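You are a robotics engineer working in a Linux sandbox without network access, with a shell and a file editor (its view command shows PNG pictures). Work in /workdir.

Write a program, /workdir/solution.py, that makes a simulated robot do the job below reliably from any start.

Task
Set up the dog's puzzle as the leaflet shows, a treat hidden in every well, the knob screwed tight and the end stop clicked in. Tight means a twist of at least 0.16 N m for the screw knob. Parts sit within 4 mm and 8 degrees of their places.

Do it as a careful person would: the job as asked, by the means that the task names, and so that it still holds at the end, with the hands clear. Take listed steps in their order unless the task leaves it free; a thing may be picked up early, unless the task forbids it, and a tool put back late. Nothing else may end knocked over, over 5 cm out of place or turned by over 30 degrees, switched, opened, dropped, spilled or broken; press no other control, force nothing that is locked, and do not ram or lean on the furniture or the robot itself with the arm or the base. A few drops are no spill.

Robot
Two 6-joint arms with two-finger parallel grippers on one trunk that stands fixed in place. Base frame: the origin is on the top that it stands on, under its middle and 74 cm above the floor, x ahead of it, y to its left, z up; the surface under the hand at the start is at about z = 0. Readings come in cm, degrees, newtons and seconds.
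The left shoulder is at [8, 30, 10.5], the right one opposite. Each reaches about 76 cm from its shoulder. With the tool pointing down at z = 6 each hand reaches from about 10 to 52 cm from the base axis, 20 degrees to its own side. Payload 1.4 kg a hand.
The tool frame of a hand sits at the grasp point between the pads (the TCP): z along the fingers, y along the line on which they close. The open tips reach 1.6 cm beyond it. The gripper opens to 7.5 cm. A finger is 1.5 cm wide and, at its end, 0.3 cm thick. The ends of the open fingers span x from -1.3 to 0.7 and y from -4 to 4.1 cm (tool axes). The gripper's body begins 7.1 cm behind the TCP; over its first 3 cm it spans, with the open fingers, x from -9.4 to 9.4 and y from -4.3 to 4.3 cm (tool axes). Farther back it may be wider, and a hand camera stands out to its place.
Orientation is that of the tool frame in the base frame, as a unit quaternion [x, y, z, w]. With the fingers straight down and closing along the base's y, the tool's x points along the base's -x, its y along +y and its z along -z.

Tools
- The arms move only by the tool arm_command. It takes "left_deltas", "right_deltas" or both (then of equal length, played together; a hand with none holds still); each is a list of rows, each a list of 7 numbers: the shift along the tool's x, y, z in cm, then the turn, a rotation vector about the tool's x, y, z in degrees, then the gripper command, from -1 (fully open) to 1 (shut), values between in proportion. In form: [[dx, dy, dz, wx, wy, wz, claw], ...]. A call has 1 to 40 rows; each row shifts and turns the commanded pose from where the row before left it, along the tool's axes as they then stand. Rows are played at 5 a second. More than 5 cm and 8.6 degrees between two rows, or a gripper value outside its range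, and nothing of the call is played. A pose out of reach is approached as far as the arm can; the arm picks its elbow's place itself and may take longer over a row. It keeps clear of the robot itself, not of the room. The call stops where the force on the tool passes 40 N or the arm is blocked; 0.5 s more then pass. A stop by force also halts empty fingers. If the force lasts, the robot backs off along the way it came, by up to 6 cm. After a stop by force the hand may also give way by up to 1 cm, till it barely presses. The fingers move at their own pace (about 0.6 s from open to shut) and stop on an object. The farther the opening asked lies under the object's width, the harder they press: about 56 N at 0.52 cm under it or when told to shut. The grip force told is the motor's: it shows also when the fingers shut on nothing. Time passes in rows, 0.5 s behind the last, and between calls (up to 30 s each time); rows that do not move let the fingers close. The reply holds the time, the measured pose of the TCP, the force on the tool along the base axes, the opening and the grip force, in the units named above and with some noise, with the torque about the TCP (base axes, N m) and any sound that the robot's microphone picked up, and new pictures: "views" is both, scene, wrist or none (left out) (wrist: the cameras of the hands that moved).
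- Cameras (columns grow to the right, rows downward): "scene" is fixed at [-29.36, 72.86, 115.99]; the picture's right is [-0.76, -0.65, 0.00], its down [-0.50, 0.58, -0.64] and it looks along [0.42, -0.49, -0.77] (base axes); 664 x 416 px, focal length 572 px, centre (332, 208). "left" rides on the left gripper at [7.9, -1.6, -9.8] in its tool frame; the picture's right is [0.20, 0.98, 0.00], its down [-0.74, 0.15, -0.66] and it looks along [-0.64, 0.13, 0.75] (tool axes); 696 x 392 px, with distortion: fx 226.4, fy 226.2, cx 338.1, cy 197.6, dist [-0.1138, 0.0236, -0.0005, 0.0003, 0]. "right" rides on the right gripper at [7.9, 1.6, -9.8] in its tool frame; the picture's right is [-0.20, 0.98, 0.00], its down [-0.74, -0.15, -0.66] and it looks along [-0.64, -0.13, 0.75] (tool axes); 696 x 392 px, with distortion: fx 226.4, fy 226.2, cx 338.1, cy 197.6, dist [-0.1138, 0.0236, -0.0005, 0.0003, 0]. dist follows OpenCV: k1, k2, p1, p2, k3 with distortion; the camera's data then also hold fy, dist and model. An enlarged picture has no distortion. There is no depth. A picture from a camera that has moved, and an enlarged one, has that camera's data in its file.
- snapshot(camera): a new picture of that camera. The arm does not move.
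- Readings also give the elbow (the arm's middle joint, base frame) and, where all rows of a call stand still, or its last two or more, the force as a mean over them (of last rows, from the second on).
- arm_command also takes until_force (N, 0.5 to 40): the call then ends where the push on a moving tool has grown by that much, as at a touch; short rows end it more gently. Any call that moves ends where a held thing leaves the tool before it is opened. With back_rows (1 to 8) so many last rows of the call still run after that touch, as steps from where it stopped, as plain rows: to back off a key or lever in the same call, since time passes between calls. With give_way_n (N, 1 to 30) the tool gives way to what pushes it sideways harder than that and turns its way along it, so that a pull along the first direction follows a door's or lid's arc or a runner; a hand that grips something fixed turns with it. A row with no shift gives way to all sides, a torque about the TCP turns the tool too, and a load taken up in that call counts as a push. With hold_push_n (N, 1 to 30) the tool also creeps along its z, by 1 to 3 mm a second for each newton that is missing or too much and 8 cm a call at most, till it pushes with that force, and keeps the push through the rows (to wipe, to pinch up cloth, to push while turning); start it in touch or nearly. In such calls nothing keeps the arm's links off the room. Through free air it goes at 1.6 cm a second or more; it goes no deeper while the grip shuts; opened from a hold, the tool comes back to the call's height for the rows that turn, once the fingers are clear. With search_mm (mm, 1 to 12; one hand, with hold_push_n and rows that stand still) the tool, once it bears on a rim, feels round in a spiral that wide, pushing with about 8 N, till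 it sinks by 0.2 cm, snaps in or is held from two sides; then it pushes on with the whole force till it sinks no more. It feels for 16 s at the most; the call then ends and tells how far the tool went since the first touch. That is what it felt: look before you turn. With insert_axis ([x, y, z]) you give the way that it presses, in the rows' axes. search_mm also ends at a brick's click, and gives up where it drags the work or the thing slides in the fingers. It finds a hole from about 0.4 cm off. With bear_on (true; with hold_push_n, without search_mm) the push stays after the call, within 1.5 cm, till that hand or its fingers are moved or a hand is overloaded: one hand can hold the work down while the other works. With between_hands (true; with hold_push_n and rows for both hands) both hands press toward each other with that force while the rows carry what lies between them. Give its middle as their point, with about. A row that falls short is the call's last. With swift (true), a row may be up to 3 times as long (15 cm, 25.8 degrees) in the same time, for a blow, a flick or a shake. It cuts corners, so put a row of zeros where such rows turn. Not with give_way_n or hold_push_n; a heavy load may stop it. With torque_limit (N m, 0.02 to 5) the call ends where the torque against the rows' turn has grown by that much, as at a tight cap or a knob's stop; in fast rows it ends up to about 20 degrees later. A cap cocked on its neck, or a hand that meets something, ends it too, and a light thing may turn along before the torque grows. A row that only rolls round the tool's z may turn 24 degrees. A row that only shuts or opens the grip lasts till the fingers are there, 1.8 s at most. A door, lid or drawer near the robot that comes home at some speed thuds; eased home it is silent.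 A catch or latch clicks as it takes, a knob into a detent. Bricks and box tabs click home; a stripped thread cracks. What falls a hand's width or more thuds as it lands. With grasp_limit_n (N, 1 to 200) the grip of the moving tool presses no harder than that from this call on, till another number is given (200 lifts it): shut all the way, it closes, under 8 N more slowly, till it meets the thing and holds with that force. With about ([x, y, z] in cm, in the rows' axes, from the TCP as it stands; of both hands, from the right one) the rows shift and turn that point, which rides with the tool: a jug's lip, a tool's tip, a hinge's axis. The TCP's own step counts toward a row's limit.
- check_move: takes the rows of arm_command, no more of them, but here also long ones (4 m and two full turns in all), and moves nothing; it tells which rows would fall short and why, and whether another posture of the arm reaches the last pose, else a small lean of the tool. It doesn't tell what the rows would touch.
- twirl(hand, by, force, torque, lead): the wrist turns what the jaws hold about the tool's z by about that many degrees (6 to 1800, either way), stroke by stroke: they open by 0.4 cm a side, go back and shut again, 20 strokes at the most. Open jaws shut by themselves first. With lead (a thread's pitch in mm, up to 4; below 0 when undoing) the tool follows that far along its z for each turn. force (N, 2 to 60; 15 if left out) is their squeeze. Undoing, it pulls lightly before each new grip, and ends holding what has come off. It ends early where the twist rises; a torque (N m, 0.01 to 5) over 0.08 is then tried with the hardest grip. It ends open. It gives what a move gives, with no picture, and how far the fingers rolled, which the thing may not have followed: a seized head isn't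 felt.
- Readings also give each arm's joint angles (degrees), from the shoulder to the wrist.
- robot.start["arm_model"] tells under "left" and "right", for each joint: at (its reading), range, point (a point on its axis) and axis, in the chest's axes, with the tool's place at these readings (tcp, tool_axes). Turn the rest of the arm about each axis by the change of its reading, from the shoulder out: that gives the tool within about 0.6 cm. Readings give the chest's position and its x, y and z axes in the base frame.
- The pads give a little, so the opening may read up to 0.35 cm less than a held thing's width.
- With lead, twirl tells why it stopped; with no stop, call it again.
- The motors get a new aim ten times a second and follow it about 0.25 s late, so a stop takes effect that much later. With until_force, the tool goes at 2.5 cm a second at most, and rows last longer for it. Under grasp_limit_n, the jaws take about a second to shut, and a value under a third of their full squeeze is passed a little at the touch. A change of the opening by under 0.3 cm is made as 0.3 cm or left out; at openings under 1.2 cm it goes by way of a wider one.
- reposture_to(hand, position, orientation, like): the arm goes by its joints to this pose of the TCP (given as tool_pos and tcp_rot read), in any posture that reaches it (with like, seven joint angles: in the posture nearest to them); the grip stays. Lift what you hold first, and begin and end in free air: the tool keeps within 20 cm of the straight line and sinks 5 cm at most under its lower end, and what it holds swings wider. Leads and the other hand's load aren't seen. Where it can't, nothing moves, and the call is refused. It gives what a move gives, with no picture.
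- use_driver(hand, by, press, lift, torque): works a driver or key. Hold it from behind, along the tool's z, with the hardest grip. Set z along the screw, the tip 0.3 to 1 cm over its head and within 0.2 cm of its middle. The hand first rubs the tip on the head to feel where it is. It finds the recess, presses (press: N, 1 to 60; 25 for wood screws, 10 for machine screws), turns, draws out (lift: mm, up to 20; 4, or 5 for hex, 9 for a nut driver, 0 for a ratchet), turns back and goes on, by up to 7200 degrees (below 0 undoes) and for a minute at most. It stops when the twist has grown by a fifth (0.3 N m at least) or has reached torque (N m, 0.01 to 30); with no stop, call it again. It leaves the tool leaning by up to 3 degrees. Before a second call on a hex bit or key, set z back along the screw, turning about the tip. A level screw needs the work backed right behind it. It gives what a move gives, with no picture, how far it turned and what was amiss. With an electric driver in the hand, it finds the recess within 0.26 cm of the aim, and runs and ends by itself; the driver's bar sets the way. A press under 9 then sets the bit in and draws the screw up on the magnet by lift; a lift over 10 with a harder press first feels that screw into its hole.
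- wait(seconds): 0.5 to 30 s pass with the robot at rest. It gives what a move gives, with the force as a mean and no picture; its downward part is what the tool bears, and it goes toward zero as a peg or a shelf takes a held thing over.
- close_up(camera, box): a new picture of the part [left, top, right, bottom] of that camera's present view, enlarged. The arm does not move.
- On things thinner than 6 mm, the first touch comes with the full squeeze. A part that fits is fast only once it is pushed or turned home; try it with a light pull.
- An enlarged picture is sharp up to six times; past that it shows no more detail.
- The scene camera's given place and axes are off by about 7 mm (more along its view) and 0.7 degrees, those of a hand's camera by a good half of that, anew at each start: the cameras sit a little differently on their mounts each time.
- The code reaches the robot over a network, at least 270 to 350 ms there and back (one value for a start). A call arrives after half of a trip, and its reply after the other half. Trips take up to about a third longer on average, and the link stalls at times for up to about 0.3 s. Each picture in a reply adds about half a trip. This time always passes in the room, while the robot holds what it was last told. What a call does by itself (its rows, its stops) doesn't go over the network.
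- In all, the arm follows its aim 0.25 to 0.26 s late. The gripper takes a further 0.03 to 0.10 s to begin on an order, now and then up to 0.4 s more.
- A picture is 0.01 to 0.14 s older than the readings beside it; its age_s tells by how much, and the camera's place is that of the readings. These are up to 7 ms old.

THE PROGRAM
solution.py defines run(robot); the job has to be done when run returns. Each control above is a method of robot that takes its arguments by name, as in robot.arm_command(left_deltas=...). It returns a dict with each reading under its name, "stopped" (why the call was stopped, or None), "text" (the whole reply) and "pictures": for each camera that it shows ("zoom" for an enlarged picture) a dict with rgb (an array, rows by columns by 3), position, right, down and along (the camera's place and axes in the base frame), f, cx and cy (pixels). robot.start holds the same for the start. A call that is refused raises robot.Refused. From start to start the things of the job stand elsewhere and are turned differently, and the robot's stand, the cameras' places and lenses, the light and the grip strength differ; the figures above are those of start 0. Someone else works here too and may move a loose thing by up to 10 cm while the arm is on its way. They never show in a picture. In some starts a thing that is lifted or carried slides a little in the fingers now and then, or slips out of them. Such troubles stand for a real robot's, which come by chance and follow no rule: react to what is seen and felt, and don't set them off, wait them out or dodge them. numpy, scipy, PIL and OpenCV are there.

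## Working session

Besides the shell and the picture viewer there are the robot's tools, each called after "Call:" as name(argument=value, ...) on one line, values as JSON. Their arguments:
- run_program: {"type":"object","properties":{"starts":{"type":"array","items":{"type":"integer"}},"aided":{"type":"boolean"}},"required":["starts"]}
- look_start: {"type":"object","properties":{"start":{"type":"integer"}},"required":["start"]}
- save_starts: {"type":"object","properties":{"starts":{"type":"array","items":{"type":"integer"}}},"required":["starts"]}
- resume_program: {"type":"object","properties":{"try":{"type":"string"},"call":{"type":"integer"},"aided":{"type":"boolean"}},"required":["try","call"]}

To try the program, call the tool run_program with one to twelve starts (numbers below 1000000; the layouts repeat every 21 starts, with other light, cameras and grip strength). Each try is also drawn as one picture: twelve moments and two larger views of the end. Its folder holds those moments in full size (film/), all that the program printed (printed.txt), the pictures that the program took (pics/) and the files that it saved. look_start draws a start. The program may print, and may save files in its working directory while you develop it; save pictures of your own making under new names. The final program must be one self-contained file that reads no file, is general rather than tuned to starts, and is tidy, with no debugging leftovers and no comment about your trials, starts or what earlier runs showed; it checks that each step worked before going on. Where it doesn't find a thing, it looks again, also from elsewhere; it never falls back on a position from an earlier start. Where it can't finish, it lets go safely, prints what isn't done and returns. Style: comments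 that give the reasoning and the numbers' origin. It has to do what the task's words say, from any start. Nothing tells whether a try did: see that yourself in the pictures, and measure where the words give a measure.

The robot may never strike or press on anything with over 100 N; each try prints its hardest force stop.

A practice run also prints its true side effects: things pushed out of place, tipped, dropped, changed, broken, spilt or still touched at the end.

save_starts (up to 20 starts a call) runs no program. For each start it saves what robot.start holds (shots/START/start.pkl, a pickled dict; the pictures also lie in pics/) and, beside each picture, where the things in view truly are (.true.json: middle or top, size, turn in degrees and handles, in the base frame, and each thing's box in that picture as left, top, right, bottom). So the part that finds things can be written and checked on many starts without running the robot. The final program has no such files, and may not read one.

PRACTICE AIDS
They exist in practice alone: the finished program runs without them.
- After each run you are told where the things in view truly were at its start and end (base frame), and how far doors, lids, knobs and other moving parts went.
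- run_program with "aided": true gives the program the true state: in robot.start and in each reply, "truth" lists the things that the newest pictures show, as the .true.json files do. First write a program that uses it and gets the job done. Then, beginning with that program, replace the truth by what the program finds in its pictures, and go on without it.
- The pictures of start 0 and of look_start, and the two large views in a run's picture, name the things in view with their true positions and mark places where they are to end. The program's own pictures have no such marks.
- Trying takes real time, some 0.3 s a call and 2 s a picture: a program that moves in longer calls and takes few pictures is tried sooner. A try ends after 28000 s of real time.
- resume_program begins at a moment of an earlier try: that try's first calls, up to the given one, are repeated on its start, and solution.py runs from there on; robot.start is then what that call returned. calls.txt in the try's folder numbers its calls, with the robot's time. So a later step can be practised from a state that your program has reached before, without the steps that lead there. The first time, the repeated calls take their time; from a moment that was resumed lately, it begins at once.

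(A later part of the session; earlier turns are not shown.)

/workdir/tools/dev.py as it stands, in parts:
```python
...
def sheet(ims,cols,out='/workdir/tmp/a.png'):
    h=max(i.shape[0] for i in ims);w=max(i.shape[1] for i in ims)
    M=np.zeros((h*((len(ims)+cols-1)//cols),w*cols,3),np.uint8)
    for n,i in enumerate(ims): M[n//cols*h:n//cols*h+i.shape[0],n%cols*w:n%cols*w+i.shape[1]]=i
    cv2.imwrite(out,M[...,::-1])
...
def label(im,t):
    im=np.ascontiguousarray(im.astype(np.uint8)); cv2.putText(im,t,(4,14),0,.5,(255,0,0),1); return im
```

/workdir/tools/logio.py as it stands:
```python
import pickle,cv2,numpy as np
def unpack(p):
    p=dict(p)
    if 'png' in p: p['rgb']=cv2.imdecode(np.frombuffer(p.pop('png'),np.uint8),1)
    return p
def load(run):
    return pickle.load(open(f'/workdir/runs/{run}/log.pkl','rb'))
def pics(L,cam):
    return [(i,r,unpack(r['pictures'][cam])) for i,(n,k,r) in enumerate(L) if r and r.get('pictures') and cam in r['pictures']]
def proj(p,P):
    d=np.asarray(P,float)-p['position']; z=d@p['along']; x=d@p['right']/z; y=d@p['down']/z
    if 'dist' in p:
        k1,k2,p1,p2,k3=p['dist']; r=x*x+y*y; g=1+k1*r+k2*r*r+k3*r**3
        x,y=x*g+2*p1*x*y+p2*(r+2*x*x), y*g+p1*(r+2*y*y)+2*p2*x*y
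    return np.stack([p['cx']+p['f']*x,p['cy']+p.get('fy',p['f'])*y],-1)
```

View /workdir/tmp/chk.png

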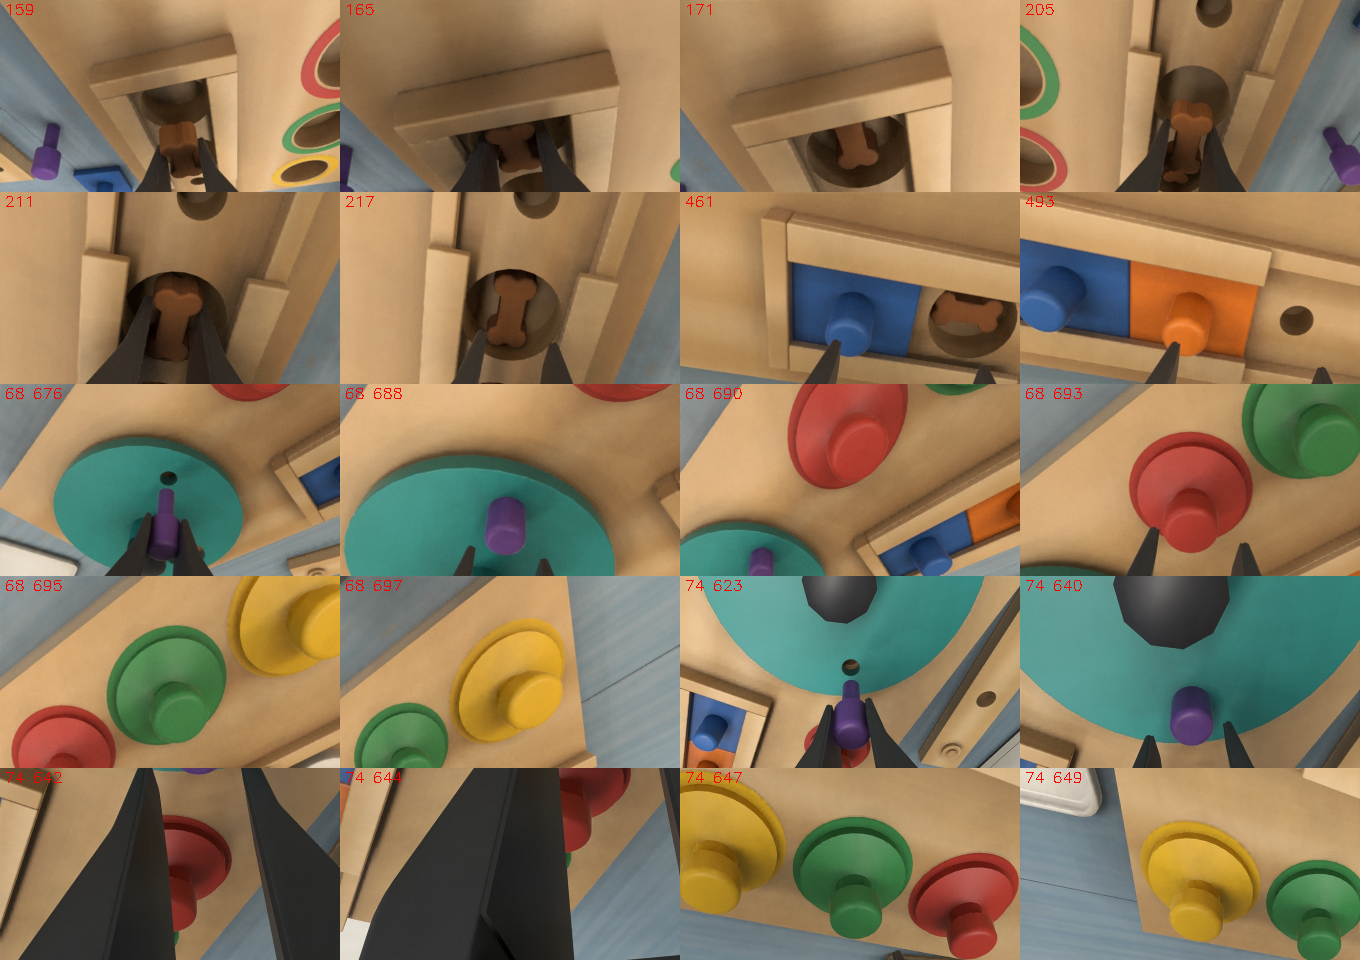

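View /workdir/runs/046_start68/film.png

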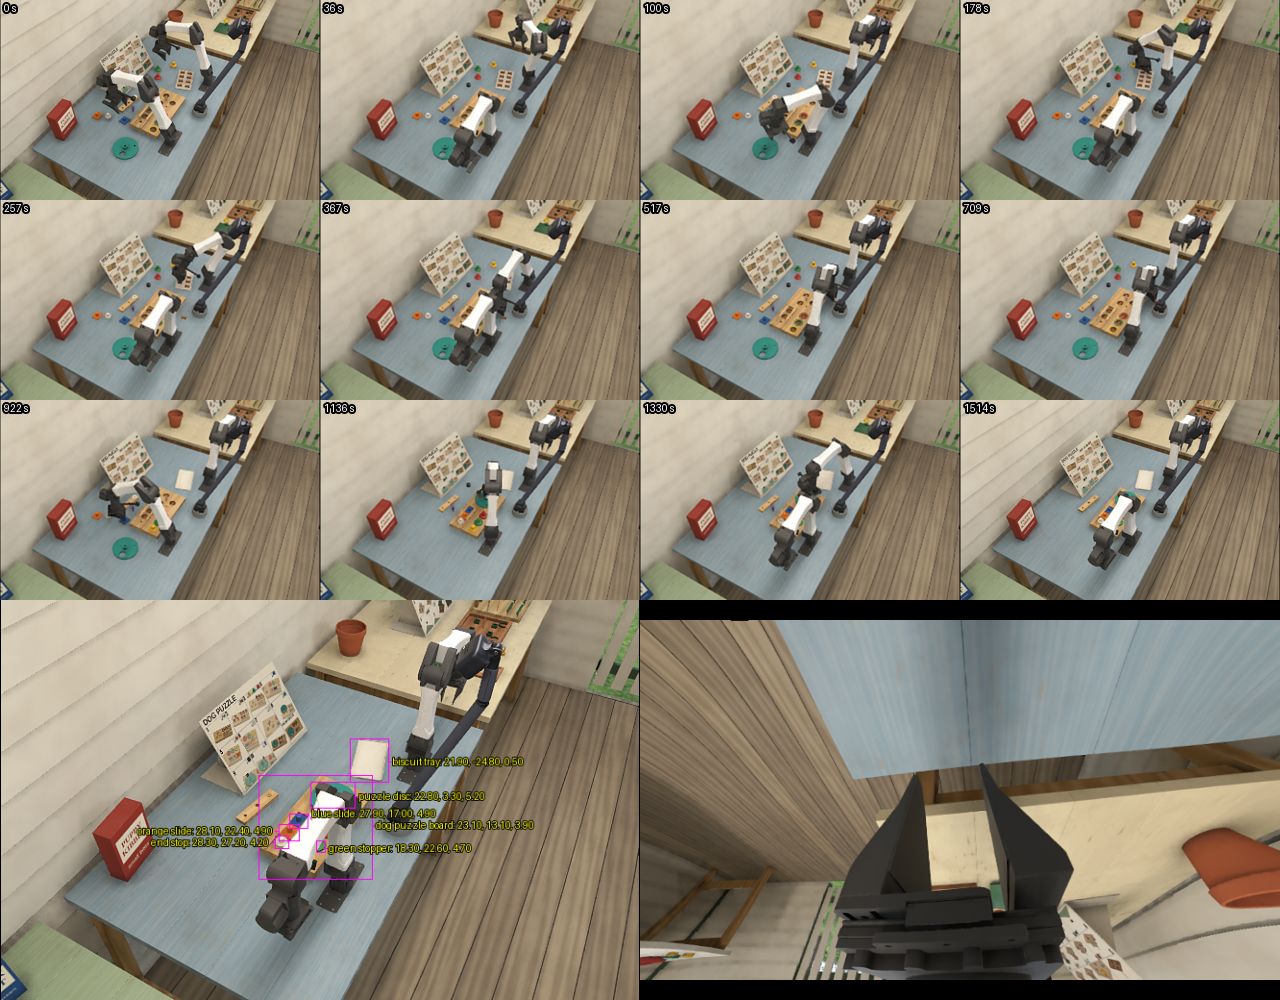

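```bash
cd /workdir && PYTHONPATH=tools:tmp:$PYTHONPATH python3 - <<'EOF'
from dev import *
run='046_start68'
fs=[f for f in sorted(glob.glob(f'runs/{run}/pics/*.png')) if 'zoom' not in f][-60:]
fs=fs[::3]
ims=[label(cv2.resize(cv2.imread(f)[...,::-1],(340,192)),f.split('/')[-1][:-4]) for f in fs]
sheet(ims,4,'/workdir/tmp/chk2.png')
EOF
grep -n -i "twirl\|torque_limit" runs/046_start68/calls.txt | tail -8 | cut -c1-260
```

```text
(no output)
```

View /workdir/tmp/chk2.png

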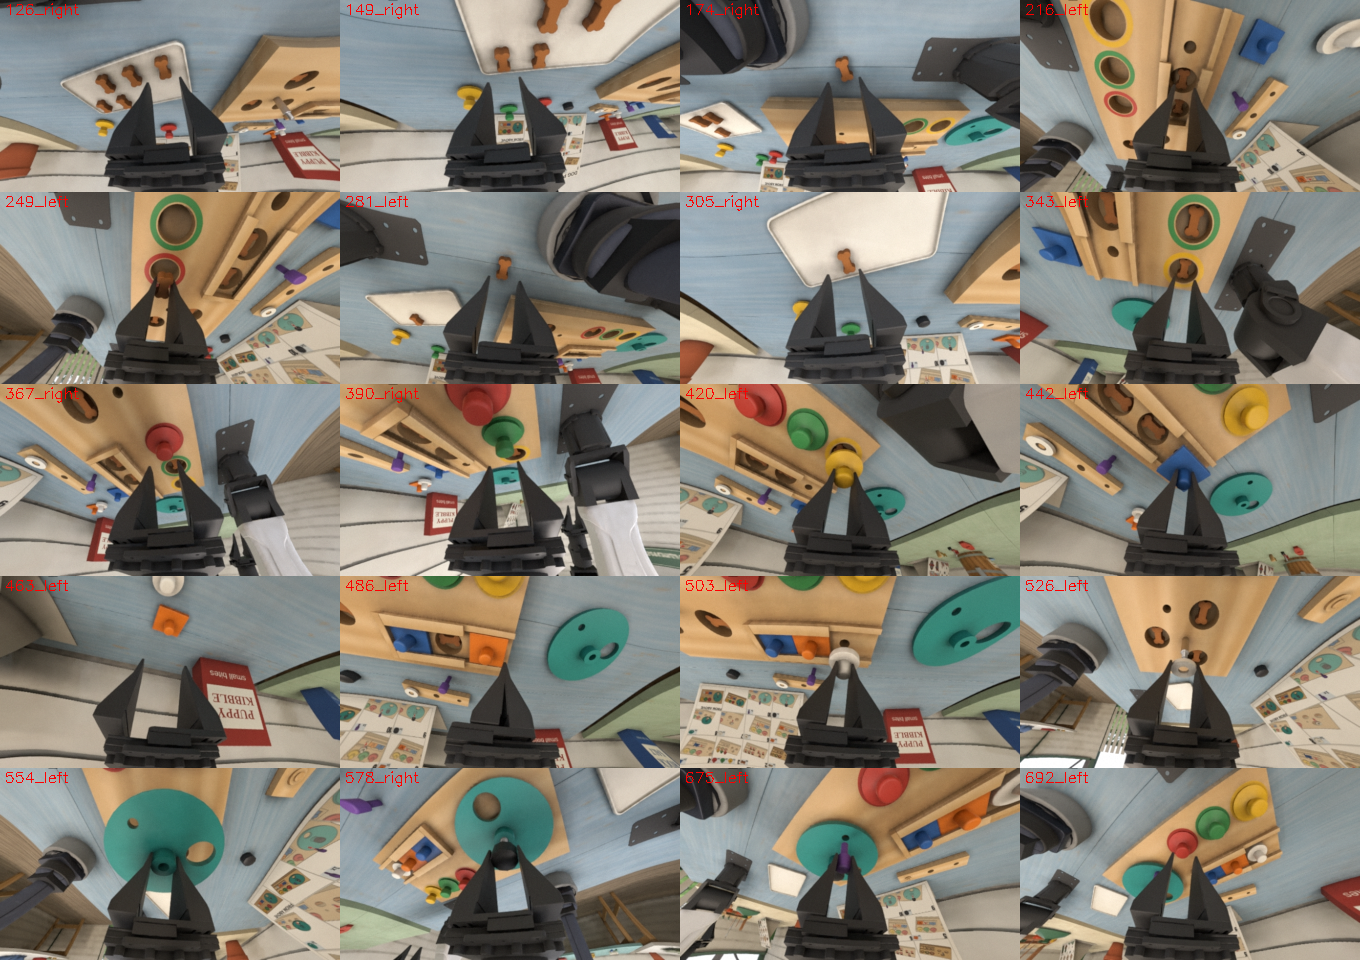

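```bash
cd /workdir && ls runs/046_start68/pics | grep png | awk -F_ '$1>=578' | tr '\n' ' '; PYTHONPATH=tools:tmp:$PYTHONPATH python3 - <<'EOF'
from dev import *
run='046_start68'
fs=[f for f in sorted(glob.glob(f'runs/{run}/pics/*.png')) if 578<=int(f.split('/')[-1][:3])<=696]
ims=[label(cv2.resize(cv2.imread(f)[...,::-1],(452,255)),f.split('/')[-1][:-4]) for f in fs][:15]
sheet(ims,3,'/workdir/tmp/chk3.png')
EOF
echo; tail -135 runs/046_start68/calls.txt | cut -c1-170 | sed -n '70,110p'; grep -n -i "tight" solution.py | head -20
```

```text
578_right.png 579_zoom.png 664_right.png 665_zoom.png 668_left.png 669_zoom.png 675_left.png 676_zoom.png 687_left.png 688_zoom.png 689_left.png 690_zoom.png 692_left.png 693_zoom.png 694_left.png 695_zoom.png 696_left.png 697_zoom.png 
575 1362.5 s arm_command
576 1364.4 s arm_command
577 1380.4 s arm_command
578 1385.2 s arm_command
579 1386.5 s arm_command
580 1393.5 s arm_command
581 1394.8 s arm_command
582 1396.6 s arm_command
583 1412.7 s arm_command
584 1418.7 s arm_command
585 1420.1 s arm_command
586 1426.2 s arm_command
587 1427.4 s arm_command
588 1428.9 s arm_command
589 1430.3 s arm_command
590 1431.8 s arm_command
591 1433.2 s arm_command
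592 1434.7 s arm_command
593 1436.1 s arm_command
594 1437.5 s arm_command
595 1438.9 s arm_command
596 1440.4 s arm_command
597 1441.9 s arm_command
598 1443.3 s arm_command
599 1444.7 s arm_command
600 1446.3 s arm_command
601 1447.8 s arm_command
602 1449.2 s arm_command
603 1450.6 s arm_command
604 1451.8 s arm_command
605 1453.3 s arm_command
606 1455.0 s arm_command
607 1455.3 s snapshot
608 1456.1 s close_up
609 1464.3 s arm_command
610 1470.0 s arm_command
611 1470.4 s snapshot
612 1471.0 s close_up
613 1472.8 s arm_command
614 1474.7 s arm_command
615 1476.5 s arm_command
1845:        # One of the ends is in a tight place. The margins widen with the distance from them.
1886:        self.tight = False    # the knob may look seated without being so
1941:        """Retrace the last few postures: out of a tight place, the way in is known to be open."""
2291:    def tighten(arm, postures):
2292:        """Turn on in small steps till the twist is twice the 0.16 N m that count as tight, with
2305:        and so can't strip it. Where it resists, tighten it with a firm grip."""
2332:                self.tight = self.tighten(arm, arc(turn, max(turn - 30, end), 1.3, foot - 0.08))
2333:                if self.tight:
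2351:        raise Setback("it doesn't get tight")
2434:        if self.hint is None or norm(self.hint - spot) > 6 or (goal.part is KNOB and not self.tight):
2472:        elif goal.part is KNOB and not self.tight:
```

View /workdir/tmp/chk3.png

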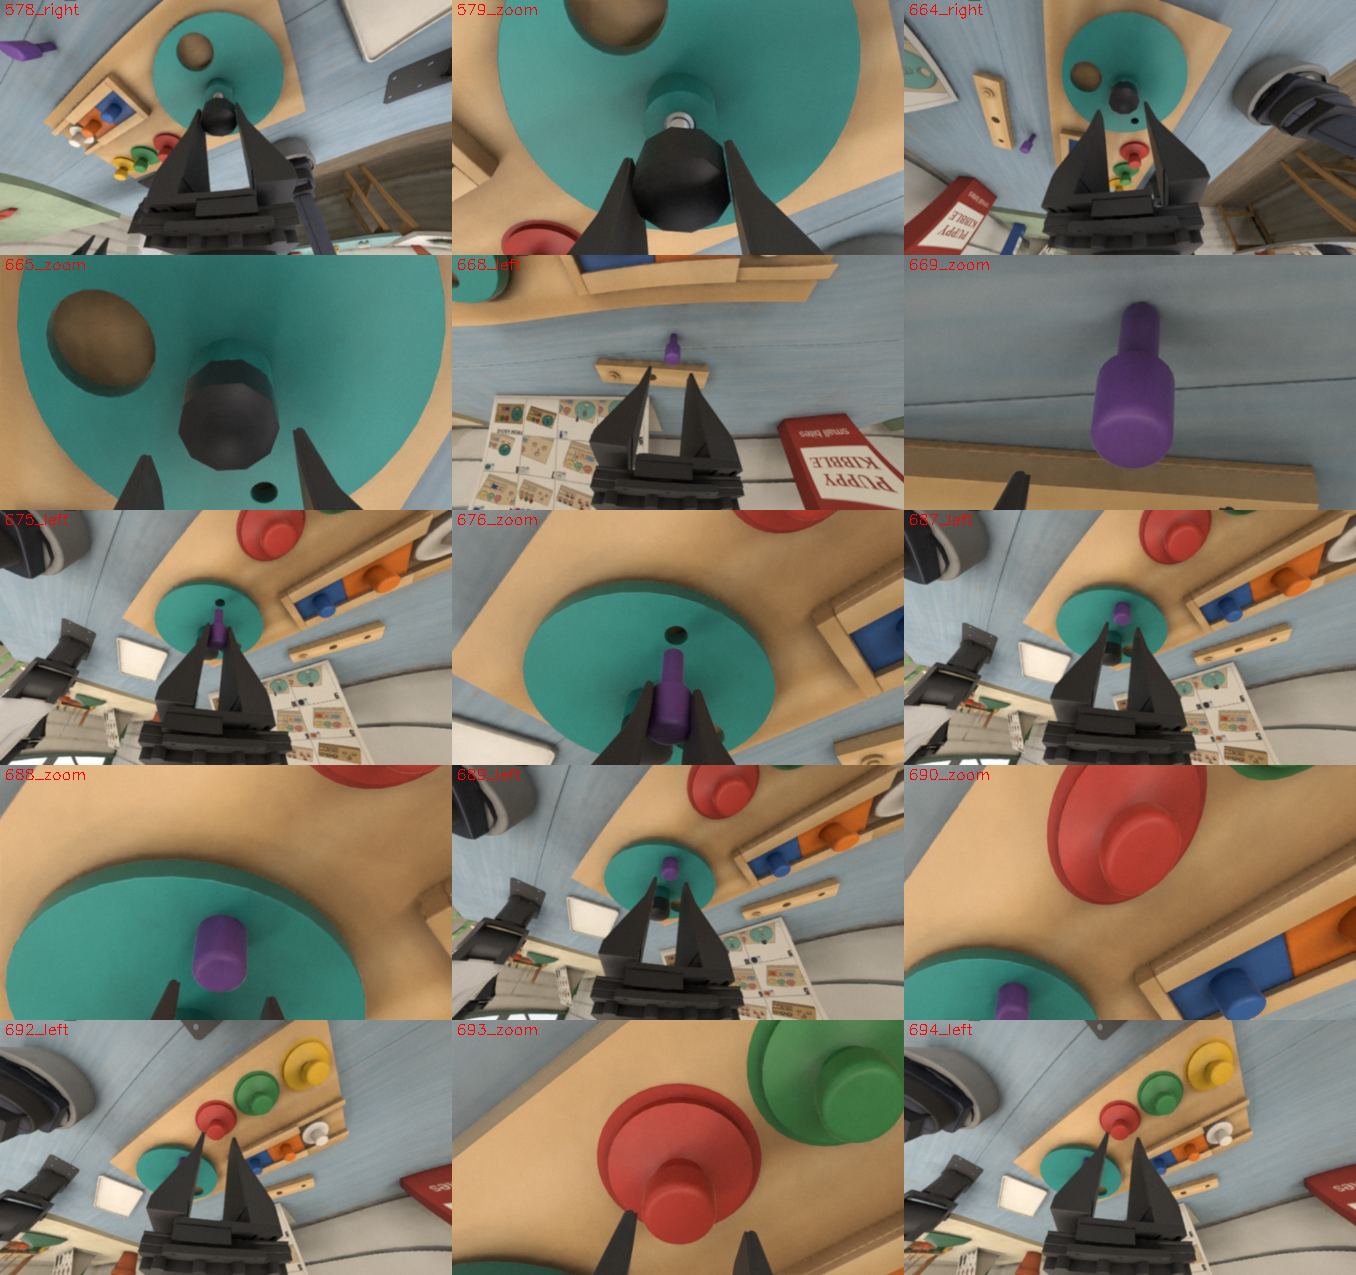

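```bash
cd /workdir && cmp solution.py runs/046_start68/solution.py && cmp solution.py runs/045_start42/solution.py && echo "same as tried"; wc -l solution.py; grep -n "^import\|^from" solution.py; grep -n -i "open(\|imread\|imwrite\|pickle\|np.load\|np.save\|truth\|debug\|start [0-9]" solution.py; grep -n "print(" solution.py; sed -n 2288,2304p solution.py; for r in runs/045_* runs/046_*; do echo "$r: $(tr '\n' '|' < $r/printed.txt)"; done
```

```text
same as tried
2531 solution.py
11:import itertools
12:import re
13:from contextlib import suppress
14:from dataclasses import dataclass, replace
15:from functools import cache, cached_property, lru_cache, partial
17:import cv2
18:import numpy as np
19:from scipy.spatial import ConvexHull
20:from scipy.spatial.transform import Rotation
2499:                print(f'Setback with the {goal.name}: {setback}.')
2529:            print(f'{failure}: {trouble}.')
2531:    print(f'Not done: {", ".join(undone)}.' if undone else 'The puzzle is set up.')
        raise Setback("it doesn't click")

    @staticmethod
    def tighten(arm, postures):
        """Turn on in small steps till the twist is twice the 0.16 N m that count as tight, with
        the friction on top. A step of 1.3 degrees adds 0.17 N m at most."""
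        for q in postures:
            if arm.follow([q], rest=2, free=False):
                break
            if arm.twist > 0.42:
                arm.command(arm.still(3))
                if arm.twist > 0.38:
                    return True
        return False

    def screw(self, arm, P):
        """Run the knob down its thread stroke by stroke with a light grip, which slips at 0.2 N m
runs/045_start42: The puzzle is set up.|
runs/045_start45: Setback with the treat in well 5: it isn't where it was.|The puzzle is set up.|
runs/045_start46: The puzzle is set up.|
runs/045_start49: Setback with the end stop: it isn't what it seemed.|The puzzle is set up.|
runs/045_start50: The puzzle is set up.|
runs/045_start51: The puzzle is set up.|
runs/046_start57: Setback with the orange slide: it isn't what it seemed.|Setback with the screw knob: row 10 (row 10: the arm would meet the robot's body; short by 2.0 cm and 0.0 degrees).|The puzzle is set up.|
runs/046_start60: The puzzle is set up.|
runs/046_start68: The puzzle is set up.|
runs/046_start69: The puzzle is set up.|
runs/046_start74: The puzzle is set up.|
runs/046_start75: Setback with the treat in well 7: it isn't where it was.|The puzzle is set up.|
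```

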